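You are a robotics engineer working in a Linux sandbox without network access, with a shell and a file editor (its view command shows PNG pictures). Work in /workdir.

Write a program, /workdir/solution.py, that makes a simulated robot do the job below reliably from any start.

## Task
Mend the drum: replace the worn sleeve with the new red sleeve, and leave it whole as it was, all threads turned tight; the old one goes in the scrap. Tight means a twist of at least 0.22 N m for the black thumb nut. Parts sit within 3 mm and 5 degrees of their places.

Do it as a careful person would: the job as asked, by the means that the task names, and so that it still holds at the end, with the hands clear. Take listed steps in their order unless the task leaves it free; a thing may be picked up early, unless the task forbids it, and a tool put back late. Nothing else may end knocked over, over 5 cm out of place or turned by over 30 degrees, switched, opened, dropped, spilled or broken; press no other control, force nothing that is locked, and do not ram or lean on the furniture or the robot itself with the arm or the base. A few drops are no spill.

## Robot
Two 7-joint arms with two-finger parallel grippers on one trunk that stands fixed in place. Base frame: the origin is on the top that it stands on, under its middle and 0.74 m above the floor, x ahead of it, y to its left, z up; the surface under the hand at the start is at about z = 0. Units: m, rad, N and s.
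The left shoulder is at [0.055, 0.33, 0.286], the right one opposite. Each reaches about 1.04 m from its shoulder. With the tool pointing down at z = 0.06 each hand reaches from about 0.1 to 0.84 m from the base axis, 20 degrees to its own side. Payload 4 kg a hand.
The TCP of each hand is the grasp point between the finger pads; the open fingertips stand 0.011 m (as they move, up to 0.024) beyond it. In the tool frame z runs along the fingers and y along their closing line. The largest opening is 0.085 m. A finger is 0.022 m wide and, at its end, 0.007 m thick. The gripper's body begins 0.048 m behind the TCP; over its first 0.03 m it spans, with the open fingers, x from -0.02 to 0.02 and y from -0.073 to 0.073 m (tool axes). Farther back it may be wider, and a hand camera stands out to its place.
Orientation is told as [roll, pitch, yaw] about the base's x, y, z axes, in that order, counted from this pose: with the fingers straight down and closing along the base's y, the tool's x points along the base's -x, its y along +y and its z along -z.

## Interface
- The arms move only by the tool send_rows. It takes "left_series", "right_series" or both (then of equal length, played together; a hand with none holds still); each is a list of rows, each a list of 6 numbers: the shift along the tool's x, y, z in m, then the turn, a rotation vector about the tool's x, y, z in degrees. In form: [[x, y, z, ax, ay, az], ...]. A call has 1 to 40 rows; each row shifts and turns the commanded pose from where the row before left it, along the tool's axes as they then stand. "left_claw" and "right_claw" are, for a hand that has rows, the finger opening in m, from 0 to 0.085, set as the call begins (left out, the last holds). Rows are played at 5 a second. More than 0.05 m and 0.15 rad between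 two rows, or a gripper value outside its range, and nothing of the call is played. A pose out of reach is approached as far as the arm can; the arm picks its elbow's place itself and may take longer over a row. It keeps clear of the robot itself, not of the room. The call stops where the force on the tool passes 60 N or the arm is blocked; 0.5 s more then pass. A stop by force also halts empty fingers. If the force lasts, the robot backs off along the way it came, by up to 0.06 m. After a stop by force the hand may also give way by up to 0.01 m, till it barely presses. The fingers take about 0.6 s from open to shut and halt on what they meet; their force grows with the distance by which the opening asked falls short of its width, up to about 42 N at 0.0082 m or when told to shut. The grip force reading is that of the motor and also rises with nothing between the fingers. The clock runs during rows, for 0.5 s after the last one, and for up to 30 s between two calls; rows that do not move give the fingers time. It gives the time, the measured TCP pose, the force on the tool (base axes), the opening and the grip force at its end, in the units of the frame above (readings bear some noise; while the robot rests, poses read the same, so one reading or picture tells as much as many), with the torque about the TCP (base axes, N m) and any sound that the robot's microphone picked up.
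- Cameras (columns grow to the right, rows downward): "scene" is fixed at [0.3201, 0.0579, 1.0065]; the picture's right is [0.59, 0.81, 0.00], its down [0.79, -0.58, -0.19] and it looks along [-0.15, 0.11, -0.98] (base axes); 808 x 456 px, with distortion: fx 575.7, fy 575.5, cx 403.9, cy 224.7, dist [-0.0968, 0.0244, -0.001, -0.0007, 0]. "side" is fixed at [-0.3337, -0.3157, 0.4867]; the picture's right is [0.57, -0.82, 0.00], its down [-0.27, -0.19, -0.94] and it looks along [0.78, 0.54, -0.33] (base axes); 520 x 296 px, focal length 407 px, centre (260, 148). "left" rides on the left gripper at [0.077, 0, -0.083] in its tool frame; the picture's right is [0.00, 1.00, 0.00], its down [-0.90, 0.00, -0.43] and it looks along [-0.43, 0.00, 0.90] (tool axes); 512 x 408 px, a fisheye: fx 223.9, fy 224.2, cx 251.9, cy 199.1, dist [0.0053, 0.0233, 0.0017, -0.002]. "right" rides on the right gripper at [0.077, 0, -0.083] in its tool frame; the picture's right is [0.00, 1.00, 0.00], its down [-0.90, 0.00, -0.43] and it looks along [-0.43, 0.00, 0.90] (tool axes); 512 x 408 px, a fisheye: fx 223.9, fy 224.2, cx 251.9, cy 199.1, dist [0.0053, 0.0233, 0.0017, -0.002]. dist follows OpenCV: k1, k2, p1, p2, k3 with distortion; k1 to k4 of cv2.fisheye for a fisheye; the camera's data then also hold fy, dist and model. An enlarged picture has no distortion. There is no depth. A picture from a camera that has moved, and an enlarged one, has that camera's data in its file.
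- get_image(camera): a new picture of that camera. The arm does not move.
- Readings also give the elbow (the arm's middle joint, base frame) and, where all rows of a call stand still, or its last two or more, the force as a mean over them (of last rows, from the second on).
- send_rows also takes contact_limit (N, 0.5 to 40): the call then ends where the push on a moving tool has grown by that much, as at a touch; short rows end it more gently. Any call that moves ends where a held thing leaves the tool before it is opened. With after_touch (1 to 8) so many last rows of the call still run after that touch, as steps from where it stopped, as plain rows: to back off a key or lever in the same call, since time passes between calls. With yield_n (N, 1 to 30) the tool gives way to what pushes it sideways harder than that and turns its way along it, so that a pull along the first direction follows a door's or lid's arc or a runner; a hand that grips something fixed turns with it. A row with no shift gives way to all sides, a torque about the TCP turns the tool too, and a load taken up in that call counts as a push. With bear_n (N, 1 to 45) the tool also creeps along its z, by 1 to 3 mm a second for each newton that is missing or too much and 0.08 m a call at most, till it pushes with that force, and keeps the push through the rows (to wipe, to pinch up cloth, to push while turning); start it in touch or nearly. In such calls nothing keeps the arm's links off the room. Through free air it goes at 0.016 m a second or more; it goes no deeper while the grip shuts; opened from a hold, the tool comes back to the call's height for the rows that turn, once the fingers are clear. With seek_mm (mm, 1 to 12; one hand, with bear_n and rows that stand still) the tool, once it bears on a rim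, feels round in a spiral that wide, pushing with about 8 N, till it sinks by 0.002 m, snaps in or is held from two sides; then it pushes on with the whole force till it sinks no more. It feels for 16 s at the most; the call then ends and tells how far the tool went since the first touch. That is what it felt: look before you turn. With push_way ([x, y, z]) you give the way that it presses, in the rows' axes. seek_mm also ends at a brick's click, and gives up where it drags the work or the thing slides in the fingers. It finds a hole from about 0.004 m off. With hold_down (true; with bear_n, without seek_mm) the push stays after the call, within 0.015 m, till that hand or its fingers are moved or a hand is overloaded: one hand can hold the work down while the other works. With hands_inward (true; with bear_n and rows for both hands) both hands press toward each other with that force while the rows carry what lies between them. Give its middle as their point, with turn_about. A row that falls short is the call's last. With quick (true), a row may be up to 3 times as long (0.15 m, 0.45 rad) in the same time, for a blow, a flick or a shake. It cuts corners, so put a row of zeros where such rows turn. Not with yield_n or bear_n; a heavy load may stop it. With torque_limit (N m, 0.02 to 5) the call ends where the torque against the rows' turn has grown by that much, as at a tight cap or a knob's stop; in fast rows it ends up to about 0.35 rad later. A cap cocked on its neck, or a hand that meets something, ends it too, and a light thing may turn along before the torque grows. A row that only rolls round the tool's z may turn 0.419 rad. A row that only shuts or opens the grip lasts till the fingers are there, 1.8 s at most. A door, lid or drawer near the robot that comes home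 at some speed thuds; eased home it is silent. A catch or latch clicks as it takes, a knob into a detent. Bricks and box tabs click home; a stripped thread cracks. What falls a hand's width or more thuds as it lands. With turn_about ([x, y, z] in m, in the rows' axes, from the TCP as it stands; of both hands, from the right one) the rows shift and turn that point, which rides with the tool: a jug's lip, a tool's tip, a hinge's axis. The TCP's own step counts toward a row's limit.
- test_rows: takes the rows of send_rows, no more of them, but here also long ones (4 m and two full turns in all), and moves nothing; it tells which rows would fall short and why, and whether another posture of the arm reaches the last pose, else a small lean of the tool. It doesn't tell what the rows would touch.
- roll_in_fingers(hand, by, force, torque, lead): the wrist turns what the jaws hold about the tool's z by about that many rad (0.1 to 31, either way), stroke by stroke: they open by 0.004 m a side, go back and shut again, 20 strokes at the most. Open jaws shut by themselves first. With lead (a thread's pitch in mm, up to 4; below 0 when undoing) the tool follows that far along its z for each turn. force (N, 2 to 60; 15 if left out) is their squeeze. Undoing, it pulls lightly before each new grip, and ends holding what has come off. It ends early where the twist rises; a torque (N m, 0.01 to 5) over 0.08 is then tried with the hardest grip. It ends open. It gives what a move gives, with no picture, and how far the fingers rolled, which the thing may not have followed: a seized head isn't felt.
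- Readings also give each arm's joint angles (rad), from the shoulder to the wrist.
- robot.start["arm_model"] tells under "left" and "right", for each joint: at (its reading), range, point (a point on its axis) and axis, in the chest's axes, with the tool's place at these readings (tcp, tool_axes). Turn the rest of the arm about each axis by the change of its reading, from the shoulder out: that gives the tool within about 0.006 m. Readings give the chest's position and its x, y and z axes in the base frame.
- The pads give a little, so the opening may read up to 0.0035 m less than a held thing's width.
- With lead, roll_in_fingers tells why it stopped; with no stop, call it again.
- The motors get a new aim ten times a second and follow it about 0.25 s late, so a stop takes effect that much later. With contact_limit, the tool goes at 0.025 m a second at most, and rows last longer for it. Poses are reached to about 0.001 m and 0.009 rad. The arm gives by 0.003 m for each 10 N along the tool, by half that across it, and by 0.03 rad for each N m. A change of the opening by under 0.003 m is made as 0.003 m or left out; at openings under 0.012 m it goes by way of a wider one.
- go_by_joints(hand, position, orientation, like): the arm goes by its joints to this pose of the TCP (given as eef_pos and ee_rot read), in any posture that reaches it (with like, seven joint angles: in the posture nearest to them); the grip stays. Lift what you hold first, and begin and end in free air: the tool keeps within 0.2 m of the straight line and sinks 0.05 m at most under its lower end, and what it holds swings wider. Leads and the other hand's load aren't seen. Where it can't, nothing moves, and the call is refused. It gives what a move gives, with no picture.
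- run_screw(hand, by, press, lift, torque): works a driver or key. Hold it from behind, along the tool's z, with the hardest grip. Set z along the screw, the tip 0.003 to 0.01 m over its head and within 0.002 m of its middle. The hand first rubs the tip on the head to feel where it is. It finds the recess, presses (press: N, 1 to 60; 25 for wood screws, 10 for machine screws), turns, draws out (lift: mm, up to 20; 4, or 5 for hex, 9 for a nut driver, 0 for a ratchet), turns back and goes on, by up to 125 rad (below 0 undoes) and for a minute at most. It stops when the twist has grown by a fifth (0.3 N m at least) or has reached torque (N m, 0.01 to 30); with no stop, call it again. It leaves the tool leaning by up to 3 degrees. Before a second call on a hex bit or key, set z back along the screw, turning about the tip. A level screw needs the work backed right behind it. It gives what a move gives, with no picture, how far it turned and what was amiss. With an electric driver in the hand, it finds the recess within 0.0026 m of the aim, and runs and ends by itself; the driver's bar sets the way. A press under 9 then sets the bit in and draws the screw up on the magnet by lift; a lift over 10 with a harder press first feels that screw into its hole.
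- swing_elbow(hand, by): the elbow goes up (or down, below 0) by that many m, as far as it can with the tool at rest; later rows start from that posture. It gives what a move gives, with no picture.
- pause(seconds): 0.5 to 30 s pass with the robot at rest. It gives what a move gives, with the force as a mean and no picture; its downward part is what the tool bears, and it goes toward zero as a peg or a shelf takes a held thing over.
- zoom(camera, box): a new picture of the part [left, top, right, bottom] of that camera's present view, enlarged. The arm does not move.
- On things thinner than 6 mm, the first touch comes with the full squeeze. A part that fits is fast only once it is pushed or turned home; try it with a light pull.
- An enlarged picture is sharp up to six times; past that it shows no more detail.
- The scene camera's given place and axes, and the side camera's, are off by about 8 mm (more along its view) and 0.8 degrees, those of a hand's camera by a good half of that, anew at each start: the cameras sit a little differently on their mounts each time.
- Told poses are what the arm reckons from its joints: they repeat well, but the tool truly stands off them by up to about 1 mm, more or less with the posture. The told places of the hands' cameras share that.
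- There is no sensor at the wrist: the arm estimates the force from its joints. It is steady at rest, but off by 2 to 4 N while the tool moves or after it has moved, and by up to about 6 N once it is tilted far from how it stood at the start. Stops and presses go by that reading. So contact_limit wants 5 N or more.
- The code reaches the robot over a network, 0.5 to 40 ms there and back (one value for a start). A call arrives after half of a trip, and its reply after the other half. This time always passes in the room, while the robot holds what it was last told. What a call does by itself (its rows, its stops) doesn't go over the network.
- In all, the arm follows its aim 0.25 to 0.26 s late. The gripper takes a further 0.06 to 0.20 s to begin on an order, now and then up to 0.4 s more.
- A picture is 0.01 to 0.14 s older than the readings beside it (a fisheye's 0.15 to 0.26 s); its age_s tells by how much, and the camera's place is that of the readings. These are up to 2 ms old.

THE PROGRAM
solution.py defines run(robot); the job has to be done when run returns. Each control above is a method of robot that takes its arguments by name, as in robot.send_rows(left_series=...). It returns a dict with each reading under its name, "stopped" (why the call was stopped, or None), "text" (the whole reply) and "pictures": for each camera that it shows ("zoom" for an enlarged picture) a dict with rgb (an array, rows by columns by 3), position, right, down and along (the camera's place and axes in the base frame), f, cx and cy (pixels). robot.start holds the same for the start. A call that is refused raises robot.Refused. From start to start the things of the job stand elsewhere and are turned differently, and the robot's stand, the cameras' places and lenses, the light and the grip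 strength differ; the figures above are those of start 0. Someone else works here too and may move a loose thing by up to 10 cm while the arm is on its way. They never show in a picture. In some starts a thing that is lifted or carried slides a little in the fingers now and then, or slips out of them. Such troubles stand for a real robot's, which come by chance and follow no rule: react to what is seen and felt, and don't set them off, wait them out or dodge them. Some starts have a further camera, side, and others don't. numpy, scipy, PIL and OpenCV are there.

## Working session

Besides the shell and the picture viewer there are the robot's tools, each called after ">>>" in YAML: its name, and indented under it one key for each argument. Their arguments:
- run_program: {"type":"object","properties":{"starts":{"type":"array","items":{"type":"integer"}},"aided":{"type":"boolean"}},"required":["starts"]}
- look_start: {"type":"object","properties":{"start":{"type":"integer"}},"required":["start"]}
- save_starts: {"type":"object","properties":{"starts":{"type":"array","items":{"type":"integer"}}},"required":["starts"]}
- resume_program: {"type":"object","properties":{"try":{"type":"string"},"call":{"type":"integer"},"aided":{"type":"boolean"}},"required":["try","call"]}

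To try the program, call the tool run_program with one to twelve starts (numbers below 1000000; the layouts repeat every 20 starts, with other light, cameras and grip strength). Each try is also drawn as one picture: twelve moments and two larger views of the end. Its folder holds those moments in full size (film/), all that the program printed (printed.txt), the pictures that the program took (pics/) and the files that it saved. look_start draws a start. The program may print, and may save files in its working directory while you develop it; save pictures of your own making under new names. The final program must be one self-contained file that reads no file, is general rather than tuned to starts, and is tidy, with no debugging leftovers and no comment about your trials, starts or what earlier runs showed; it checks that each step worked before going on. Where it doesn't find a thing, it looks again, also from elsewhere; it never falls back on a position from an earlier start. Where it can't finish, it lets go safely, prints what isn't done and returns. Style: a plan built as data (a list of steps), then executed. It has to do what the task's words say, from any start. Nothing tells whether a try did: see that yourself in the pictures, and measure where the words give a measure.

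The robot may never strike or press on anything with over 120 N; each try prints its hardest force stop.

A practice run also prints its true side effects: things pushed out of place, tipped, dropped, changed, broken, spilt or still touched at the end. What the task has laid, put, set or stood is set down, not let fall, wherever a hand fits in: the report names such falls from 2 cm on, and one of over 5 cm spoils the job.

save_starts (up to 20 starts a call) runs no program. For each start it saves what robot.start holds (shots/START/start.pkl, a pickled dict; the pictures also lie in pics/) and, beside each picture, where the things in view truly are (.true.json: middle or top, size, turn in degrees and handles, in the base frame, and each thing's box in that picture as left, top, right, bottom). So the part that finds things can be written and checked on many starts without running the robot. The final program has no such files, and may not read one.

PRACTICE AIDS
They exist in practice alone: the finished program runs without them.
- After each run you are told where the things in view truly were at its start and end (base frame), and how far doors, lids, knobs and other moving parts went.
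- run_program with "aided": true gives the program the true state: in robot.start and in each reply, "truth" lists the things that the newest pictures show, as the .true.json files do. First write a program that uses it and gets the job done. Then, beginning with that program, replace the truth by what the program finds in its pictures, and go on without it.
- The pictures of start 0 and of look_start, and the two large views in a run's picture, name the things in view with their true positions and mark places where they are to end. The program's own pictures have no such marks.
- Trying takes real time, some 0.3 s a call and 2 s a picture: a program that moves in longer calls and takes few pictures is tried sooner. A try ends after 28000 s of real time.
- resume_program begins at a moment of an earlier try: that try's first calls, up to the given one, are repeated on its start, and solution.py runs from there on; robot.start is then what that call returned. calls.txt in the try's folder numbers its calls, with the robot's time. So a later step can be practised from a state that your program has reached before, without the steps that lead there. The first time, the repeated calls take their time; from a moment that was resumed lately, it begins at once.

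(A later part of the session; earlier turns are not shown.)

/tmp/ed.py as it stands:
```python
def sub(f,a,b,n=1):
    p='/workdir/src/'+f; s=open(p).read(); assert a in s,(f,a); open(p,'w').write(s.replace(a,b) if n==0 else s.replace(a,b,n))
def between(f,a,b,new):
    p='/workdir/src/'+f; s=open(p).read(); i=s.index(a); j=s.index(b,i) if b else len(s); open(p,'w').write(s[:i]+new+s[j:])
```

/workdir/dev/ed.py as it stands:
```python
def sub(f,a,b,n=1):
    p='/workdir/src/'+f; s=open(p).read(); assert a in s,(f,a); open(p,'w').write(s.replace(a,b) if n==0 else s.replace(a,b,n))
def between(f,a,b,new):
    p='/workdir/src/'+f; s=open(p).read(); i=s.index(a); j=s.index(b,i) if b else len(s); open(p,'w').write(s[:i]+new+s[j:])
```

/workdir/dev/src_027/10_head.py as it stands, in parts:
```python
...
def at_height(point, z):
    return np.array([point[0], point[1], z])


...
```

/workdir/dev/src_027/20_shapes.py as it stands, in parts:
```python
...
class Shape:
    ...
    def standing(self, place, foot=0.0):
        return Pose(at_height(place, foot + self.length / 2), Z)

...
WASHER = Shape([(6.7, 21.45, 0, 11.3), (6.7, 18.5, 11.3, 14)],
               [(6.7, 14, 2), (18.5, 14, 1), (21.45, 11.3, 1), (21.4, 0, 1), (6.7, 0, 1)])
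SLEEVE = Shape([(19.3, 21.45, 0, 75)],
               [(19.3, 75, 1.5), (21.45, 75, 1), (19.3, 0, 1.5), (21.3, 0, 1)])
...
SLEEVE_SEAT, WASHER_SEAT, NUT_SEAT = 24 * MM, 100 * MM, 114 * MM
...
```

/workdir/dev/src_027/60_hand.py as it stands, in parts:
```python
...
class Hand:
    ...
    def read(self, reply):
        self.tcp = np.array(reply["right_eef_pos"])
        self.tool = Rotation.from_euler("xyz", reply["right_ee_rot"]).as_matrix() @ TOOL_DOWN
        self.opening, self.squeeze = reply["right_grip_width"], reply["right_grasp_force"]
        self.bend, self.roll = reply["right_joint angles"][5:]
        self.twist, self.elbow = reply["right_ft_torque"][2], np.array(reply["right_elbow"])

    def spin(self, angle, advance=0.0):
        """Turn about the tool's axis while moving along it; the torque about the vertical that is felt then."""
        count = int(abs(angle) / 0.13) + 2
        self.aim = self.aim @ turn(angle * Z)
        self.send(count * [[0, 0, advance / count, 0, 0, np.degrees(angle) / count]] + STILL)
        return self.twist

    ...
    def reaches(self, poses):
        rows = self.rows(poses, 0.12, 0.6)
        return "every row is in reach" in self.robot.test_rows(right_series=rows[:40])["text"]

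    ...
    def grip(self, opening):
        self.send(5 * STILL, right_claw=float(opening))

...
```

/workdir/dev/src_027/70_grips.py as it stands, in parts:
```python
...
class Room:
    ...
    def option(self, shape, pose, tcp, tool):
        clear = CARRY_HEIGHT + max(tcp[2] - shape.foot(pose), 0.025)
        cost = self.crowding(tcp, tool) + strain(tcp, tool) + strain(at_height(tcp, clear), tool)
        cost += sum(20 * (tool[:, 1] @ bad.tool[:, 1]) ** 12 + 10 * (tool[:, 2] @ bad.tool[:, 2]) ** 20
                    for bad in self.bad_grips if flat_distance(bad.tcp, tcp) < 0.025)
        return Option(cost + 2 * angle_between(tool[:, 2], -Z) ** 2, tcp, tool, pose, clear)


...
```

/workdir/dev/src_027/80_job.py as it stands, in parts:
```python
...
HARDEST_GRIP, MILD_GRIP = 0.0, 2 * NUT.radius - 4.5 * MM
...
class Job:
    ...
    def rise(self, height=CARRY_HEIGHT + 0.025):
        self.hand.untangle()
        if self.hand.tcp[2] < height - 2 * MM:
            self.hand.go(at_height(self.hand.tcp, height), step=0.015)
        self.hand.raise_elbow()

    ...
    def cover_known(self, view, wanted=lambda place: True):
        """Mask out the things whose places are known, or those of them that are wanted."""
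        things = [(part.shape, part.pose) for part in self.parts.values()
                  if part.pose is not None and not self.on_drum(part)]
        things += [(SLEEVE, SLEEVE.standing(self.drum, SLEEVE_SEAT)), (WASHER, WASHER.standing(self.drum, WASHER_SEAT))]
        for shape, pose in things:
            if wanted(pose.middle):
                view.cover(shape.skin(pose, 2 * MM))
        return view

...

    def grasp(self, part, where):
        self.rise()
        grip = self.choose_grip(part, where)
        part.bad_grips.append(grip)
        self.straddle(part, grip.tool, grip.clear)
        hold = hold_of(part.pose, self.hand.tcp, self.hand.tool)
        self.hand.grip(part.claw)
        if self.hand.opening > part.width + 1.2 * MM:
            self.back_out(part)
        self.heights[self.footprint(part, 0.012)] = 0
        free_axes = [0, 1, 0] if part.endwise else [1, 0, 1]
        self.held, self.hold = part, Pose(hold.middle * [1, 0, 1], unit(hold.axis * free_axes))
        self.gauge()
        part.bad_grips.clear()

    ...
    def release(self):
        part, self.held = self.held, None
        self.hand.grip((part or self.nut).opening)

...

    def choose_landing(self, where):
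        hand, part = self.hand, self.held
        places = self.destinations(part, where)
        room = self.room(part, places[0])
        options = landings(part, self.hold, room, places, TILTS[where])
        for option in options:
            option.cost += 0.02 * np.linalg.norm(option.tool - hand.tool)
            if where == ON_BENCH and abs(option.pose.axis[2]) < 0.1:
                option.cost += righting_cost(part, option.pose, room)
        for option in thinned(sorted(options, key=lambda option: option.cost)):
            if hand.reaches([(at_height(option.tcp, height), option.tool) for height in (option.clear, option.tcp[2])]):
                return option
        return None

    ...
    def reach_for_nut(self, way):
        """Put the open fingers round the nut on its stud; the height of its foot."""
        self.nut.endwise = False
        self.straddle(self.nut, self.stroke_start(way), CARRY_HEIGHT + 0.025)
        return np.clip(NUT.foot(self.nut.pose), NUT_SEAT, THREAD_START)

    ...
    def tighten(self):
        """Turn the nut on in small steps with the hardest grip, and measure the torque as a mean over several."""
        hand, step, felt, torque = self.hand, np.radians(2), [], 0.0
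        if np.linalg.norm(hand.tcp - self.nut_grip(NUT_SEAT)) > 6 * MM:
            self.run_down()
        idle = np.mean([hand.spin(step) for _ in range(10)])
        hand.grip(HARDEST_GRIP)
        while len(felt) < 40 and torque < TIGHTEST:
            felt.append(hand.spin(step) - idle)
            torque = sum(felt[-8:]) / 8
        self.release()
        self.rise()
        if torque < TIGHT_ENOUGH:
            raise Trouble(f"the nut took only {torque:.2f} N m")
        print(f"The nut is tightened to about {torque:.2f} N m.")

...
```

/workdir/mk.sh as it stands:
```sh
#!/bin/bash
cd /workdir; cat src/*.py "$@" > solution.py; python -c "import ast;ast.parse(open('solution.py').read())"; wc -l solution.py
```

>>> run_program:
  starts: [103,104,105,106,107,108,109,110,112,114,115,116]

```text
start 103: the program ran to its end; ended at 1073 s after 519 calls; force stops 0; side effects: none; picture: runs/028_start103/film.png
truly, at the start (base frame, m): red sleeve middle [0.389, -0.017, 0.038], turned -15.0 degrees; clamp washer middle [0.375, 0.11, 0.107], turned -90.0 degrees; black thumb nut middle [0.375, 0.11, 0.125], turned -90.0 degrees; worn sleeve middle [0.375, 0.11, 0.062], turned -90.0 degrees; scrap top [0.303, 0.306, 0.004], turned -53.0 degrees; leaflet middle [0.599, 0.048, 0.133], turned -89.0 degrees; wide green sleeve middle [0.415, -0.11, 0.038], turned 90.0 degrees; scrap tray middle [0.303, 0.306, 0.015], turned -53.0 degrees; red cone ring middle [0.415, -0.27, 0.012], turned -90.0 degrees; domed knob middle [0.345, -0.27, 0.016], turned 90.0 degrees
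truly, at the end (base frame, m): red sleeve middle [0.375, 0.109, 0.062], turned -50.0 degrees; clamp washer middle [0.375, 0.11, 0.107], turned -91.0 degrees; black thumb nut middle [0.375, 0.11, 0.125], turned 123.0 degrees; worn sleeve middle [0.305, 0.306, 0.042], turned -85.0 degrees; scrap top [0.303, 0.306, 0.004], turned -53.0 degrees; wide green sleeve middle [0.415, -0.115, 0.038], turned 89.0 degrees; scrap tray middle [0.303, 0.306, 0.015], turned -53.0 degrees
slide the red sleeve on: the red sleeve is no longer where it was
slide the red sleeve on: stopped in row 5 (right hand): the held thing left the tool; the commanded pose is now the measured one
put the washer back: stopped in row 7 (right hand): the held thing left the tool; the commanded pose is now the measured one
The nut is tightened to about 0.42 N m.
The drum has its new sleeve, and the worn one is in the scrap.
t 1073.2 pics 120

start 104: the program ran to its end; ended at 929 s after 436 calls; force stops 0; side effects: none; picture: runs/028_start104/film.png
truly, at the start (base frame, m): red sleeve middle [0.339, -0.034, 0.038], turned 134.0 degrees; clamp washer middle [0.325, 0.11, 0.107], turned -90.0 degrees; black thumb nut middle [0.325, 0.11, 0.125], turned -90.0 degrees; worn sleeve middle [0.325, 0.11, 0.062], turned -90.0 degrees; scrap top [0.242, 0.279, 0.004], turned -54.0 degrees; wide green sleeve middle [0.365, -0.11, 0.038], turned 90.0 degrees; leaflet middle [0.568, 0.13, 0.133], turned -92.0 degrees; scrap tray middle [0.242, 0.279, 0.015], turned -54.0 degrees; red cone ring middle [0.365, -0.27, 0.012], turned -90.0 degrees; domed knob middle [0.295, -0.27, 0.016], turned 90.0 degrees
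truly, at the end (base frame, m): red sleeve middle [0.325, 0.111, 0.062], turned 134.0 degrees; clamp washer middle [0.325, 0.11, 0.107], turned -135.0 degrees; black thumb nut middle [0.325, 0.11, 0.125], turned -81.0 degrees; worn sleeve middle [0.244, 0.28, 0.042], turned -90.0 degrees; scrap top [0.242, 0.279, 0.004], turned -54.0 degrees; wide green sleeve middle [0.365, -0.11, 0.038], turned 90.0 degrees; scrap tray middle [0.242, 0.279, 0.015], turned -54.0 degrees; leaflet middle [0.568, 0.13, 0.133], turned -92.0 degrees; domed knob middle [0.295, -0.27, 0.016], turned 90.0 degrees
The nut is tightened to about 0.34 N m.
The drum has its new sleeve, and the worn one is in the scrap.
t 929.1 pics 78

start 105: the program ran to its end; ended at 1085 s after 519 calls; force stops 0; side effects: none; picture: runs/028_start105/film.png
truly, at the start (base frame, m): red sleeve middle [0.324, -0.037, 0.038], turned 106.0 degrees; clamp washer middle [0.375, 0.16, 0.107], turned -90.0 degrees; black thumb nut middle [0.375, 0.16, 0.125], turned -90.0 degrees; worn sleeve middle [0.375, 0.16, 0.062], turned -90.0 degrees; scrap top [0.382, 0.339, 0.004], turned -71.0 degrees; wide green sleeve middle [0.415, -0.06, 0.038], turned 90.0 degrees; leaflet middle [0.572, 0.075, 0.133], turned -89.0 degrees; domed knob middle [0.345, -0.22, 0.016], turned 90.0 degrees; red cone ring middle [0.415, -0.22, 0.012], turned -90.0 degrees; label barrel middle [0.415, -0.29, 0.015], turned -90.0 degrees; brown foot ring middle [0.345, -0.29, 0.011], turned -90.0 degrees; scrap tray middle [0.382, 0.339, 0.015], turned -71.0 degrees
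truly, at the end (base frame, m): red sleeve middle [0.376, 0.161, 0.062], turned 138.0 degrees; clamp washer middle [0.375, 0.16, 0.107], turned -59.0 degrees; black thumb nut middle [0.375, 0.16, 0.125], turned 133.0 degrees; worn sleeve middle [0.382, 0.34, 0.042], turned -87.0 degrees; scrap top [0.382, 0.339, 0.004], turned -71.0 degrees; wide green sleeve middle [0.415, -0.06, 0.038], turned 90.0 degrees; domed knob middle [0.345, -0.22, 0.016], turned 90.0 degrees; leaflet middle [0.572, 0.075, 0.133], turned -89.0 degrees
set the nut aside: stopped in row 22 (right hand): the held thing left the tool; the commanded pose is now the measured one
set the washer aside: stopped in row 10 (right hand): the held thing left the tool; the commanded pose is now the measured one
The nut is tightened to about 0.43 N m.
The drum has its new sleeve, and the worn one is in the scrap.
t 1084.6 pics 116

start 106: the program ran to its end; ended at 928 s after 428 calls; force stops 0; side effects: none; picture: runs/028_start106/film.png
truly, at the start (base frame, m): red sleeve middle [0.257, 0.042, 0.038], turned 23.0 degrees; clamp washer middle [0.375, 0.11, 0.107], turned -90.0 degrees; black thumb nut middle [0.375, 0.11, 0.125], turned -90.0 degrees; worn sleeve middle [0.375, 0.11, 0.062], turned -90.0 degrees; scrap top [0.317, 0.258, 0.004], turned -78.0 degrees; wide green sleeve middle [0.415, -0.11, 0.038], turned 90.0 degrees; leaflet middle [0.573, 0.015, 0.133], turned -89.0 degrees; scrap tray middle [0.317, 0.258, 0.015], turned -78.0 degrees; domed knob middle [0.345, -0.27, 0.016], turned 90.0 degrees; red cone ring middle [0.415, -0.27, 0.012], turned -90.0 degrees
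truly, at the end (base frame, m): red sleeve middle [0.376, 0.11, 0.062], turned 23.0 degrees; clamp washer middle [0.375, 0.11, 0.107], turned 0.0 degrees; black thumb nut middle [0.375, 0.11, 0.125], turned -144.0 degrees; worn sleeve middle [0.32, 0.261, 0.042], turned -90.0 degrees; scrap top [0.317, 0.258, 0.004], turned -78.0 degrees; wide green sleeve middle [0.415, -0.11, 0.038], turned 90.0 degrees; scrap tray middle [0.317, 0.258, 0.015], turned -78.0 degrees; leaflet middle [0.573, 0.015, 0.133], turned -89.0 degrees
put the nut on its stud: the nut is no longer where it was
The nut is tightened to about 0.43 N m.
The drum has its new sleeve, and the worn one is in the scrap.
t 927.8 pics 88

start 107: the program ran to its end; ended at 907 s after 419 calls; force stops 0; side effects: none; picture: runs/028_start107/film.png
truly, at the start (base frame, m): red sleeve middle [0.36, 0.003, 0.038], turned -40.0 degrees; clamp washer middle [0.325, 0.11, 0.107], turned -90.0 degrees; black thumb nut middle [0.325, 0.11, 0.125], turned -90.0 degrees; worn sleeve middle [0.325, 0.11, 0.062], turned -90.0 degrees; scrap top [0.254, 0.247, 0.004], turned -89.0 degrees; leaflet middle [0.556, 0.037, 0.133], turned -93.0 degrees; wide green sleeve middle [0.365, -0.11, 0.038], turned 90.0 degrees; scrap tray middle [0.254, 0.247, 0.015], turned -89.0 degrees; red cone ring middle [0.365, -0.27, 0.012], turned -90.0 degrees
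truly, at the end (base frame, m): red sleeve middle [0.325, 0.109, 0.062], turned -40.0 degrees; clamp washer middle [0.325, 0.11, 0.107], turned -5.0 degrees; black thumb nut middle [0.325, 0.11, 0.125], turned -76.0 degrees; worn sleeve middle [0.256, 0.247, 0.042], turned -90.0 degrees; scrap top [0.254, 0.247, 0.004], turned -89.0 degrees; wide green sleeve middle [0.365, -0.11, 0.038], turned 90.0 degrees; scrap tray middle [0.254, 0.247, 0.015], turned -89.0 degrees; leaflet middle [0.556, 0.037, 0.133], turned -93.0 degrees; domed knob middle [0.295, -0.27, 0.016], turned 90.0 degrees
The nut is tightened to about 0.47 N m.
The drum has its new sleeve, and the worn one is in the scrap.
t 906.8 pics 78

start 108: the program ran to its end; ended at 891 s after 408 calls; force stops 0; side effects: none; picture: runs/028_start108/film.png
truly, at the start (base frame, m): red sleeve middle [0.245, 0.163, 0.038], turned 160.0 degrees; clamp washer middle [0.325, 0.11, 0.107], turned -90.0 degrees; black thumb nut middle [0.325, 0.11, 0.125], turned -90.0 degrees; worn sleeve middle [0.325, 0.11, 0.062], turned -90.0 degrees; scrap top [0.383, 0.285, 0.004], turned -78.0 degrees; leaflet middle [0.575, 0.096, 0.133], turned -89.0 degrees; wide green sleeve middle [0.365, -0.11, 0.038], turned 90.0 degrees; scrap tray middle [0.383, 0.285, 0.015], turned -78.0 degrees; red cone ring middle [0.365, -0.27, 0.012], turned -90.0 degrees; domed knob middle [0.295, -0.27, 0.016], turned 90.0 degrees
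truly, at the end (base frame, m): red sleeve middle [0.325, 0.11, 0.062], turned 160.0 degrees; clamp washer middle [0.325, 0.11, 0.107], turned -90.0 degrees; black thumb nut middle [0.325, 0.11, 0.125], turned 134.0 degrees; worn sleeve middle [0.38, 0.285, 0.042], turned -120.0 degrees; scrap top [0.383, 0.285, 0.004], turned -78.0 degrees; wide green sleeve middle [0.365, -0.11, 0.038], turned 90.0 degrees; domed knob middle [0.295, -0.27, 0.016], turned 90.0 degrees; leaflet middle [0.575, 0.096, 0.133], turned -89.0 degrees
The nut is tightened to about 0.42 N m.
The drum has its new sleeve, and the worn one is in the scrap.
t 891.3 pics 78

start 109: the program ran to its end; ended at 873 s after 398 calls; force stops 0; side effects: none; picture: runs/028_start109/film.png
truly, at the start (base frame, m): red sleeve middle [0.241, -0.092, 0.038], turned -67.0 degrees; clamp washer middle [0.375, 0.11, 0.107], turned -90.0 degrees; black thumb nut middle [0.375, 0.11, 0.125], turned -90.0 degrees; worn sleeve middle [0.375, 0.11, 0.062], turned -90.0 degrees; scrap top [0.301, 0.288, 0.004], turned -75.0 degrees; scrap tray middle [0.301, 0.288, 0.015], turned -75.0 degrees; wide green sleeve middle [0.415, -0.11, 0.038], turned 90.0 degrees; leaflet middle [0.62, 0.168, 0.133], turned -87.0 degrees; red cone ring middle [0.415, -0.27, 0.012], turned -90.0 degrees
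truly, at the end (base frame, m): red sleeve middle [0.376, 0.11, 0.062], turned -67.0 degrees; clamp washer middle [0.375, 0.11, 0.107], turned -150.0 degrees; black thumb nut middle [0.375, 0.11, 0.125], turned 122.0 degrees; worn sleeve middle [0.3, 0.292, 0.042], turned -85.0 degrees; scrap top [0.301, 0.288, 0.004], turned -75.0 degrees; wide green sleeve middle [0.415, -0.11, 0.038], turned 90.0 degrees; scrap tray middle [0.301, 0.288, 0.015], turned -75.0 degrees
The nut is tightened to about 0.44 N m.
The drum has its new sleeve, and the worn one is in the scrap.
t 872.5 pics 78

start 110: the program ran to its end; ended at 884 s after 402 calls; force stops 0; side effects: none; picture: runs/028_start110/film.png
truly, at the start (base frame, m): red sleeve middle [0.203, 0.09, 0.038], turned -52.0 degrees; clamp washer middle [0.375, 0.11, 0.107], turned -90.0 degrees; black thumb nut middle [0.375, 0.11, 0.125], turned -90.0 degrees; worn sleeve middle [0.375, 0.11, 0.062], turned -90.0 degrees; scrap top [0.355, 0.279, 0.004], turned -91.0 degrees; wide green sleeve middle [0.415, -0.11, 0.038], turned 90.0 degrees; leaflet middle [0.587, 0.062, 0.133], turned -87.0 degrees; scrap tray middle [0.355, 0.279, 0.015], turned -91.0 degrees
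truly, at the end (base frame, m): red sleeve middle [0.375, 0.109, 0.062], turned -66.0 degrees; clamp washer middle [0.375, 0.11, 0.107], turned -105.0 degrees; black thumb nut middle [0.375, 0.11, 0.125], turned 69.0 degrees; worn sleeve middle [0.356, 0.28, 0.042], turned -27.0 degrees; scrap top [0.355, 0.279, 0.004], turned -91.0 degrees; wide green sleeve middle [0.415, -0.11, 0.038], turned 90.0 degrees; scrap tray middle [0.355, 0.279, 0.015], turned -91.0 degrees
The nut is tightened to about 0.45 N m.
The drum has its new sleeve, and the worn one is in the scrap.
t 883.6 pics 78

start 112: the program ran to its end; ended at 893 s after 406 calls; force stops 0; side effects: none; picture: runs/028_start112/film.png
truly, at the start (base frame, m): red sleeve middle [0.175, 0.033, 0.038], turned -15.0 degrees; clamp washer middle [0.375, 0.11, 0.107], turned -90.0 degrees; black thumb nut middle [0.375, 0.11, 0.125], turned -90.0 degrees; worn sleeve middle [0.375, 0.11, 0.062], turned -90.0 degrees; scrap top [0.279, 0.233, 0.004], turned -72.0 degrees; wide green sleeve middle [0.415, -0.11, 0.038], turned 90.0 degrees; leaflet middle [0.575, 0.066, 0.133], turned -91.0 degrees; scrap tray middle [0.279, 0.233, 0.015], turned -72.0 degrees; domed knob middle [0.345, -0.27, 0.016], turned 90.0 degrees; red cone ring middle [0.415, -0.27, 0.012], turned -90.0 degrees
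truly, at the end (base frame, m): red sleeve middle [0.375, 0.11, 0.062], turned 117.0 degrees; clamp washer middle [0.375, 0.11, 0.107], turned -99.0 degrees; black thumb nut middle [0.375, 0.11, 0.125], turned -5.0 degrees; worn sleeve middle [0.28, 0.231, 0.042], turned -90.0 degrees; scrap top [0.279, 0.233, 0.004], turned -72.0 degrees; wide green sleeve middle [0.415, -0.11, 0.038], turned 90.0 degrees; scrap tray middle [0.279, 0.233, 0.015], turned -72.0 degrees; leaflet middle [0.575, 0.066, 0.133], turned -91.0 degrees
The nut is tightened to about 0.44 N m.
The drum has its new sleeve, and the worn one is in the scrap.
t 892.6 pics 78

start 114: the program ran to its end; ended at 932 s after 440 calls; force stops 0; side effects: none; picture: runs/028_start114/film.png
truly, at the start (base frame, m): red sleeve middle [0.174, -0.159, 0.038], turned -133.0 degrees; clamp washer middle [0.202, -0.046, 0.107], turned -135.0 degrees; black thumb nut middle [0.202, -0.046, 0.125], turned -135.0 degrees; worn sleeve middle [0.202, -0.046, 0.062], turned -135.0 degrees; scrap top [0.232, 0.12, 0.004], turned -119.0 degrees; leaflet middle [0.42, -0.14, 0.133], turned -132.0 degrees; scrap tray middle [0.232, 0.12, 0.015], turned -119.0 degrees
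truly, at the end (base frame, m): red sleeve middle [0.201, -0.046, 0.062], turned -135.0 degrees; clamp washer middle [0.201, -0.046, 0.107], turned -75.0 degrees; black thumb nut middle [0.202, -0.046, 0.125], turned 16.0 degrees; worn sleeve middle [0.234, 0.12, 0.042], turned -133.0 degrees; scrap top [0.232, 0.12, 0.004], turned -119.0 degrees; scrap tray middle [0.232, 0.12, 0.015], turned -119.0 degrees; leaflet middle [0.42, -0.14, 0.133], turned -132.0 degrees; wide green sleeve middle [0.074, -0.23, 0.038], turned 45.0 degrees
The nut is tightened to about 0.32 N m.
The drum has its new sleeve, and the worn one is in the scrap.
t 932.4 pics 78

start 115: the program ran to its end; ended at 870 s after 399 calls; force stops 0; side effects: none; picture: runs/028_start115/film.png
truly, at the start (base frame, m): red sleeve middle [0.092, -0.077, 0.038], turned 151.0 degrees; clamp washer middle [0.275, 0.11, 0.107], turned -90.0 degrees; black thumb nut middle [0.275, 0.11, 0.125], turned -90.0 degrees; worn sleeve middle [0.275, 0.11, 0.062], turned -90.0 degrees; scrap top [0.232, 0.307, 0.004], turned -107.0 degrees; leaflet middle [0.455, 0.178, 0.133], turned -88.0 degrees; wide green sleeve middle [0.315, -0.11, 0.038], turned 90.0 degrees; scrap tray middle [0.232, 0.307, 0.015], turned -107.0 degrees; red cone ring middle [0.315, -0.27, 0.012], turned -90.0 degrees; domed knob middle [0.245, -0.27, 0.016], turned 90.0 degrees
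truly, at the end (base frame, m): red sleeve middle [0.275, 0.11, 0.062], turned -75.0 degrees; clamp washer middle [0.275, 0.11, 0.107], turned -75.0 degrees; black thumb nut middle [0.275, 0.11, 0.125], turned -117.0 degrees; worn sleeve middle [0.232, 0.306, 0.042], turned 90.0 degrees; scrap top [0.232, 0.307, 0.004], turned -107.0 degrees; wide green sleeve middle [0.315, -0.11, 0.038], turned 90.0 degrees; leaflet middle [0.455, 0.178, 0.133], turned -88.0 degrees; domed knob middle [0.245, -0.27, 0.016], turned 90.0 degrees; scrap tray middle [0.232, 0.307, 0.015], turned -107.0 degrees; red cone ring middle [0.315, -0.27, 0.012], turned -90.0 degrees
The nut is tightened to about 0.43 N m.
The drum has its new sleeve, and the worn one is in the scrap.
t 869.7 pics 78

start 116: the program ran to its end; ended at 890 s after 408 calls; force stops 0; side effects: none; picture: runs/028_start116/film.png
truly, at the start (base frame, m): red sleeve middle [0.281, -0.065, 0.038], turned 130.0 degrees; clamp washer middle [0.375, 0.11, 0.107], turned -90.0 degrees; black thumb nut middle [0.375, 0.11, 0.125], turned -90.0 degrees; worn sleeve middle [0.375, 0.11, 0.062], turned -90.0 degrees; scrap top [0.292, 0.254, 0.004], turned -74.0 degrees; wide green sleeve middle [0.415, -0.11, 0.038], turned 90.0 degrees; leaflet middle [0.63, 0.023, 0.133], turned -90.0 degrees; domed knob middle [0.345, -0.27, 0.016], turned 90.0 degrees; red cone ring middle [0.415, -0.27, 0.012], turned -90.0 degrees; scrap tray middle [0.292, 0.254, 0.015], turned -74.0 degrees; label barrel middle [0.415, -0.34, 0.015], turned -90.0 degrees; brown foot ring middle [0.345, -0.34, 0.011], turned -90.0 degrees
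truly, at the end (base frame, m): red sleeve middle [0.375, 0.11, 0.062], turned 132.0 degrees; clamp washer middle [0.375, 0.111, 0.107], turned -97.0 degrees; black thumb nut middle [0.375, 0.11, 0.125], turned -63.0 degrees; worn sleeve middle [0.294, 0.255, 0.042], turned -90.0 degrees; scrap top [0.292, 0.254, 0.004], turned -74.0 degrees; wide green sleeve middle [0.415, -0.11, 0.038], turned 90.0 degrees; scrap tray middle [0.292, 0.254, 0.015], turned -74.0 degrees
The nut is tightened to about 0.43 N m.
The drum has its new sleeve, and the worn one is in the scrap.
t 890.5 pics 78
```

```bash
cd /workdir && cat > dev/tq.py <<'E'
import re,sys,glob,numpy as np
for d in sorted(sum([glob.glob('/workdir/runs/'+p) for p in sys.argv[1:]],[])):
    s=open(d+'/log.txt').read()
    if '== tighten' not in s: continue
    t=s[s.index('== tighten'):s.index('== check') if '== check' in s else None]
    r=[(float(a),float(b),int(c)) for a,b,c in re.findall(r'Tz (\S+) w (\S+) g (\d+)',t)]
    idle=np.array([x[0] for x in r[:10]]); f=np.array([x[0] for x in r[11:] if x[2]>5]); w=np.array([x[1] for x in r[11:] if x[2]>5]); g=[x[2] for x in r[11:] if x[2]>5]
    f=f-idle.mean()
    u=s[s.index('== screw the nut'):s.index('== tighten')]
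    m=[(float(a),int(c)) for a,c in re.findall(r'send 26 .*Tz (\S+) w \S+ g (\d+)',u) if int(c)>5]
    print(d.split('/')[-1],'idle sd %.2f'%idle.std(),'n',len(f),'mean %.2f sd %.2f max4 %.2f'%(f.mean(),f.std(),np.convolve(f,np.ones(4)/4,'valid').max()),'g %d-%d'%(min(g),max(g)),'w %.1f-%.1f'%(w.min(),w.max()),'mild',' '.join('%.2f'%(x[0]-np.mean([y[0] for y in m[:8]])) for x in m[-7:]))
    if len(f)>30: print('    ',' '.join('%d'%round(x*100) for x in f)); print('    ',' '.join('%.1f'%x for x in w))
E
python dev/tq.py '027_*' '028_*'
```

```text
027_start60 idle sd 0.05 n 25 mean 0.33 sd 0.20 max4 0.55 g 39-41 w 32.9-33.9 mild 0.07 0.14 0.08 0.38 0.39 0.26 0.37
027_start61 idle sd 0.07 n 18 mean 0.32 sd 0.22 max4 0.51 g 30-32 w 32.8-34.0 mild 0.07 0.07 -0.08 0.38 0.51 0.46 0.17
027_start62 idle sd 0.05 n 14 mean 0.37 sd 0.17 max4 0.50 g 35-38 w 32.8-33.6 mild 0.00 -0.08 0.09 0.09 0.17 0.11 0.11
027_start71 idle sd 0.05 n 40 mean 0.28 sd 0.15 max4 0.46 g 37-38 w 32.8-34.0 mild 0.04 -0.03 0.07 0.12 0.21 0.16 0.22
     41 38 44 23 34 11 1 8 11 14 16 25 35 37 44 54 30 36 62 15 27 37 36 15 14 9 24 7 27 26 14 18 43 65 49 27 24 42 38 7
     33.7 33.7 33.7 33.7 34.0 33.7 33.7 33.7 33.7 33.1 33.1 32.8 32.8 32.8 32.8 32.8 33.1 33.1 33.1 33.7 33.7 33.7 33.7 34.0 34.0 33.7 33.7 33.7 33.7 33.1 33.1 32.8 32.8 32.8 33.1 33.1 33.7 33.7 33.7 34.0
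027_start73 idle sd 0.12 n 7 mean 0.56 sd 0.09 max4 0.60 g 43-44 w 32.9-33.1 mild -0.02 0.02 -0.11 -0.04 0.46 0.19 0.34
027_start77 idle sd 0.05 n 10 mean 0.36 sd 0.19 max4 0.54 g 36-37 w 32.8-33.6 mild 0.07 -0.06 -0.06 -0.08 -0.12 0.02 0.00
028_start103 idle sd 0.04 n 8 mean 0.42 sd 0.14 max4 0.52 g 32-34 w 32.7-33.4 mild 0.03 0.01 0.03 0.19 0.25 0.06 0.26
028_start104 idle sd 0.05 n 40 mean 0.28 sd 0.17 max4 0.54 g 30-31 w 32.8-34.0 mild 0.04 0.06 -0.09 0.17 0.14 0.27 0.26
     27 43 24 18 27 27 8 22 19 4 17 16 42 21 65 53 64 32 36 18 17 29 41 42 9 29 26 12 -1 14 7 29 9 57 58 52 25 0 43 24
     33.6 33.6 33.6 33.6 34.0 34.0 33.6 33.6 33.6 33.6 33.2 33.2 32.8 32.8 32.8 32.8 32.8 33.2 33.2 33.2 33.2 33.6 33.6 33.6 33.6 34.0 33.6 33.6 33.6 33.6 33.2 33.2 32.8 32.8 32.8 33.2 33.6 33.6 33.6 33.6
028_start105 idle sd 0.05 n 11 mean 0.39 sd 0.17 max4 0.58 g 34-35 w 32.6-33.6 mild 0.12 -0.11 -0.04 -0.21 0.00 0.17 0.21
028_start106 idle sd 0.06 n 13 mean 0.36 sd 0.16 max4 0.55 g 29-30 w 32.9-34.1 mild -0.00 0.03 -0.05 0.17 0.16 0.08 0.10
028_start107 idle sd 0.05 n 23 mean 0.30 sd 0.24 max4 0.57 g 43-44 w 32.6-33.9 mild -0.04 0.09 -0.10 0.36 0.05 0.20 0.36
028_start108 idle sd 0.12 n 18 mean 0.38 sd 0.18 max4 0.59 g 32-33 w 32.8-34.1 mild 0.08 -0.06 -0.04 0.26 0.14 0.26 0.36
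028_start109 idle sd 0.03 n 7 mean 0.50 sd 0.17 max4 0.62 g 43-44 w 32.8-33.2 mild 0.09 -0.07 -0.08 -0.09 0.13 0.07 -0.04
028_start110 idle sd 0.07 n 12 mean 0.40 sd 0.15 max4 0.56 g 39-43 w 32.9-33.6 mild 0.07 -0.02 -0.08 0.15 0.17 0.06 0.22
028_start112 idle sd 0.06 n 8 mean 0.44 sd 0.10 max4 0.51 g 37-38 w 33.1-33.5 mild 0.09 0.04 0.05 0.14 0.33 0.17 0.39
028_start114 idle sd 0.04 n 40 mean 0.26 sd 0.18 max4 0.45 g 33-34 w 32.8-34.0 mild 0.00 -0.03 0.07 0.15 0.30 0.20 0.12
     44 28 41 39 31 24 12 16 22 -26 15 15 23 59 24 29 28 61 48 29 44 57 18 18 24 13 16 -7 29 -12 -2 24 17 33 31 47 25 37 26 43
     33.7 33.7 33.7 34.0 34.0 33.7 33.7 33.7 33.7 33.2 33.2 32.8 32.8 32.8 32.8 32.8 33.2 33.2 33.2 33.7 33.7 33.7 33.7 33.7 33.7 33.7 33.7 33.7 33.2 33.2 32.8 32.8 32.8 33.2 33.2 33.7 33.7 33.7 33.7 34.0
028_start115 idle sd 0.06 n 7 mean 0.50 sd 0.12 max4 0.56 g 31-32 w 32.9-33.6 mild -0.21 0.07 -0.07 0.13 0.32 0.19 0.33
028_start116 idle sd 0.06 n 10 mean 0.36 sd 0.20 max4 0.52 g 34-35 w 32.8-33.6 mild 0.00 0.11 0.14 0.16 0.05 0.22 0.08
```

```bash
cd /workdir && python - <<'E'
exec(open('/workdir/dev/ed.py').read())
sub('80_job.py','''        things += [(SLEEVE, SLEEVE.standing(self.drum, SLEEVE_SEAT)), (WASHER, WASHER.standing(self.drum, WASHER_SEAT))]
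''','''        things += [(part.shape, part.shape.standing(self.drum, part.seat)) for part in (self.red, self.washer)]
''')
sub('80_job.py','''            if hand.reaches([(at_height(option.tcp, height), option.tool) for height in (option.clear, option.tcp[2])]):
''','''            if hand.reaches([(at_height(option.tcp, option.clear), option.tool), (option.tcp, option.tool)]):
''')
sub('80_job.py','''    def grasp(self, part, where):
''','''    def grasp(self, part, where):
        """Take hold of the part in a way that suits its destination."""
''')
sub('80_job.py','''    def choose_landing(self, where):
''','''    def choose_landing(self, where):
        """The best way within reach to set the held part down, or None."""
''')
E
cat > dev/undo.py <<'E'

def _undo(job):
    hand=job.hand; job.reach_for_nut(-1); step=-np.radians(1.5)
    idle=[hand.spin(step) for _ in range(16)]
    hand.grip(HARDEST_GRIP)
    felt=[]; ws=[]
    for _ in range(70):
        felt.append(hand.spin(step)-np.mean(idle)); ws.append(hand.opening*1e3)
    print('idle sd %.2f'%np.std(idle)); print(' '.join('%d'%round(x*100) for x in felt)); print(' '.join('%.1f'%x for x in ws))
    print('means of 10',np.round(np.reshape(felt,(-1,10)).mean(1),2).tolist())
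    job.release(); job.rise()
PLAN=[PLAN[1],('undo test',_undo)]
E
./mk.sh dev/debug.py dev/undo.py; tail -3 runs/028_start114/calls.txt
```

```text
1628 solution.py
438 926.9 s send_rows
439 926.9 s zoom
440 932.4 s send_rows
```

>>> resume_program:
  try: "028_start114"
  call: 440

```text
start 114: the program crashed; ended at 932 s after 0 calls; force stops 0; side effects: none; picture: runs/029_start114/film.png
truly, at the start (base frame, m): red sleeve middle [0.174, -0.159, 0.038], turned -133.0 degrees; clamp washer middle [0.202, -0.046, 0.107], turned -135.0 degrees; black thumb nut middle [0.202, -0.046, 0.125], turned -135.0 degrees; worn sleeve middle [0.202, -0.046, 0.062], turned -135.0 degrees; scrap top [0.232, 0.12, 0.004], turned -119.0 degrees; leaflet middle [0.42, -0.14, 0.133], turned -132.0 degrees; scrap tray middle [0.232, 0.12, 0.015], turned -119.0 degrees
truly, at the end (base frame, m): red sleeve middle [0.201, -0.046, 0.062], turned -135.0 degrees; clamp washer middle [0.201, -0.046, 0.107], turned -75.0 degrees; black thumb nut middle [0.202, -0.046, 0.125], turned 16.0 degrees; worn sleeve middle [0.234, 0.12, 0.042], turned -133.0 degrees; scrap top [0.232, 0.12, 0.004], turned -119.0 degrees; scrap tray middle [0.232, 0.12, 0.015], turned -119.0 degrees; leaflet middle [0.42, -0.14, 0.133], turned -132.0 degrees; wide green sleeve middle [0.074, -0.23, 0.038], turned 45.0 degrees
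t 0.0 pics 0
Traceback (most recent call last):
  File "solution.py", line 1614, in run
    try: _run(_Spy(robot))
         ~~~~^^^^^^^^^^^^^
  File "solution.py", line 1534, in run
    job = Job(robot)
  File "solution.py", line 890, in __init__
    self.robot, self.hand = robot, Hand(robot)
                                   ~~~~^^^^^^^
  File "solution.py", line 642, in __init__
    picture = robot.start["pictures"]["right"]
              ~~~~~~~~~~~~~~~~~~~~~~~^^^^^^^^^
KeyError: 'right'
```

```bash
cd /workdir && cat >> dev/undo.py <<'E'
_run3=run
def run(robot):
    if 'right' not in robot.start['pictures']:
        robot.start['pictures']['right']=robot.get_image(camera='right')['pictures']['right']
    _run3(robot)
E
./mk.sh dev/debug.py dev/undo.py; grep -n "Take hold of the part\|The best way within" src/80_job.py
```

```text
1633 solution.py
319:        """Take hold of the part in a way that suits its destination."""
401:        """The best way within reach to set the held part down, or None."""
```

>>> resume_program:
  try: "028_start114"
  call: 440

```text
start 114: the program ran to its end; ended at 1075 s after 121 calls; force stops 0; side effects: none; picture: runs/030_start114/film.png
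truly, at the start (base frame, m): red sleeve middle [0.174, -0.159, 0.038], turned -133.0 degrees; clamp washer middle [0.202, -0.046, 0.107], turned -135.0 degrees; black thumb nut middle [0.202, -0.046, 0.125], turned -135.0 degrees; worn sleeve middle [0.202, -0.046, 0.062], turned -135.0 degrees; scrap top [0.232, 0.12, 0.004], turned -119.0 degrees; leaflet middle [0.42, -0.14, 0.133], turned -132.0 degrees; scrap tray middle [0.232, 0.12, 0.015], turned -119.0 degrees
truly, at the end (base frame, m): red sleeve middle [0.201, -0.046, 0.062], turned -135.0 degrees; clamp washer middle [0.201, -0.046, 0.107], turned -75.0 degrees; black thumb nut middle [0.202, -0.046, 0.126], turned 118.0 degrees; worn sleeve middle [0.234, 0.12, 0.042], turned -133.0 degrees; scrap top [0.232, 0.12, 0.004], turned -119.0 degrees; scrap tray middle [0.232, 0.12, 0.015], turned -119.0 degrees; leaflet middle [0.42, -0.14, 0.133], turned -132.0 degrees; wide green sleeve middle [0.074, -0.23, 0.038], turned 45.0 degrees; domed knob middle [-0.088, -0.293, 0.016], turned 45.0 degrees; red cone ring middle [-0.039, -0.343, 0.012], turned -135.0 degrees
idle sd 0.05
-27 -73 -75 -48 -41 -61 -43 -25 -47 -19 -21 -35 -15 -21 -27 -10 -22 -3 -18 22 9 4 -1 10 1 -3 -4 -5 -5 9 -1 -10 -6 -9 -12 -6 -9 4 1 -1 1 -1 13 12 7 -3 -1 -7 -12 -5 3 3 6 -6 8 -1 -9 -3 -1 -3 1 -3 2 -8 -3 -5 -9 -8 -6 2
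32.8 32.8 32.8 33.2 33.2 33.2 33.2 33.2 33.2 33.2 33.2 33.2 33.2 33.2 33.2 33.2 33.2 33.2 33.2 33.2 33.2 33.2 33.2 33.2 33.2 33.2 33.2 33.2 33.2 33.2 33.2 33.2 33.2 33.2 33.2 33.2 33.2 33.2 33.2 33.2 33.2 33.2 33.2 33.2 33.2 33.2 33.2 33.2 33.2 33.2 33.2 33.2 33.2 33.2 33.2 33.2 33.2 33.2 33.2 33.2 33.2 33.2 33.2 33.2 33.2 33.2 33.2 33.2 32.8 32.8
means of 10 [-0.46, -0.15, 0.02, -0.05, 0.0, -0.0, -0.04]
The drum has its new sleeve, and the worn one is in the scrap.
t 1075.4 pics 14
```

```bash
cd /workdir && python - <<'E'
exec(open('/workdir/dev/ed.py').read())
sub('80_job.py','''            torque = sum(felt[-8:]) / 8
''','''            torque = max(torque, sum(felt[-8:]) / 8)
''')
sub('80_job.py','''"""Turn the nut on in small steps with the hardest grip, and measure the torque as a mean over several."""''','''"""Turn the nut on in small steps with the hardest grip; its twist is the highest mean over several."""''')
E
./mk.sh dev/debug.py; for r in 103 105; do grep -n "TROUBLE\|grip \|examine\|==" runs/028_start$r/log.txt | sed 's/   */ /g' | cut -c1-150; done
```

```text
1616 solution.py
1: 0.0 == fold the left arm away
5: 9.7 == find the drum
20: 42.5 == find the red sleeve
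31: 69.5 examine red sleeve pic 22 q 0.86 world [390. -17.2 37.6] tilt 0.4 [390. -20. 0.]
32: 69.5 == undo the nut
116: 324.4 == set the nut aside
129: 342.0 == set the washer aside
131: 344.8 grip washer cost 0.00 yaw -2.09 lean 0
154: 379.5 == put the worn sleeve in the scrap
156: 382.4 grip worn sleeve cost 0.09 yaw -2.36 lean 12
179: 421.8 == slide the red sleeve on
181: 424.1 grip red sleeve cost 0.22 yaw -2.09 lean 0
185: 433.4 !! TROUBLE Trouble the red sleeve is no longer where it was
197: 461.8 examine red sleeve pic 56 q 0.86 world [468.9 -37.8 37.6] tilt 0.3 [475. -40. 0.]
198: 461.8 grip red sleeve cost 6.33 yaw -3.93 lean 38
213: 491.3 !! TROUBLE Slipped stopped in row 5 (right hand): the held thing left the tool; the commanded pose is now the measured one
226: 523.2 examine red sleeve pic 68 q 0.80 world [444.9 -66.7 21.8] tilt 89.4 [430. -55. 0.]
227: 523.2 grip red sleeve cost 10.12 yaw -3.99 lean 52
257: 577.7 grip red sleeve cost 0.15 yaw -2.88 lean 0
283: 617.2 == put the washer back
285: 619.1 grip washer cost 0.00 yaw -1.83 lean 0
295: 637.2 !! TROUBLE Slipped stopped in row 7 (right hand): the held thing left the tool; the commanded pose is now the measured one
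310: 669.0 examine washer pic 95 q 0.78 world [272.9 28.5 7.2] tilt 0.6 [270. 30. 0.]
311: 669.0 grip washer cost 0.00 yaw -1.83 lean 0
335: 708.0 == put the nut on its stud
337: 709.5 grip nut cost 0.00 yaw -2.09 lean 0
359: 741.7 == screw the nut down
450:1020.4 == tighten the nut
472:1046.0 == check the scrap
482:1070.4 examine worn sleeve pic 120 q 0.84 world [305.3 305.2 41.6] tilt 0.1 [305.7 306.2 41.7]
483:1070.4 == take the hand away
1: 0.0 == fold the left arm away
5: 9.6 == find the drum
20: 42.5 == find the red sleeve
31: 68.4 examine red sleeve pic 22 q 0.85 world [324.1 -37.7 37.6] tilt 0.3 [325. -40. 0.]
32: 68.4 == undo the nut
120: 335.5 == set the nut aside
126: 343.1 !! TROUBLE Slipped stopped in row 22 (right hand): the held thing left the tool; the commanded pose is now the measured one
139: 374.9 examine nut pic 36 q 0.77 world [309.6 299.8 11.7] tilt 179.4 [305. 295. 0.]
140: 374.9 grip nut cost 2.70 yaw -2.62 lean 52
167: 429.0 == set the washer aside
169: 431.9 grip washer cost 0.05 yaw -2.09 lean 0
180: 450.3 !! TROUBLE Slipped stopped in row 10 (right hand): the held thing left the tool; the commanded pose is now the measured one
193: 477.6 examine washer pic 54 q 0.30 NONE [240. 115. 0.]
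197: 486.8 examine washer pic 57 q 0.40 NONE [645. 130. 0.]
201: 496.6 examine washer pic 60 q 0.77 world [374.6 160.2 105.9] tilt 0.9 [374.3 160.3 0. ]
202: 496.6 grip washer cost 0.06 yaw -0.52 lean 0
225: 532.1 == put the worn sleeve in the scrap
227: 535.1 grip worn sleeve cost 0.38 yaw -2.09 lean 25
251: 577.2 == slide the red sleeve on
253: 579.5 grip red sleeve cost 0.11 yaw -2.62 lean 0
282: 626.6 == put the washer back
284: 628.5 grip washer cost 0.00 yaw -1.05 lean 0
308: 666.0 == put the nut on its stud
310: 667.6 grip nut cost 0.90 yaw -1.57 lean -38
336: 713.1 grip nut cost 0.00 yaw -1.05 lean 0
359: 748.2 == screw the nut down
450:1025.5 == tighten the nut
475:1055.3 == check the scrap
486:1081.9 examine worn sleeve pic 116 q 0.83 world [381.6 339.7 41.7] tilt 0.5 [380.8 340.6 41.1]
487:1081.9 == take the hand away
```

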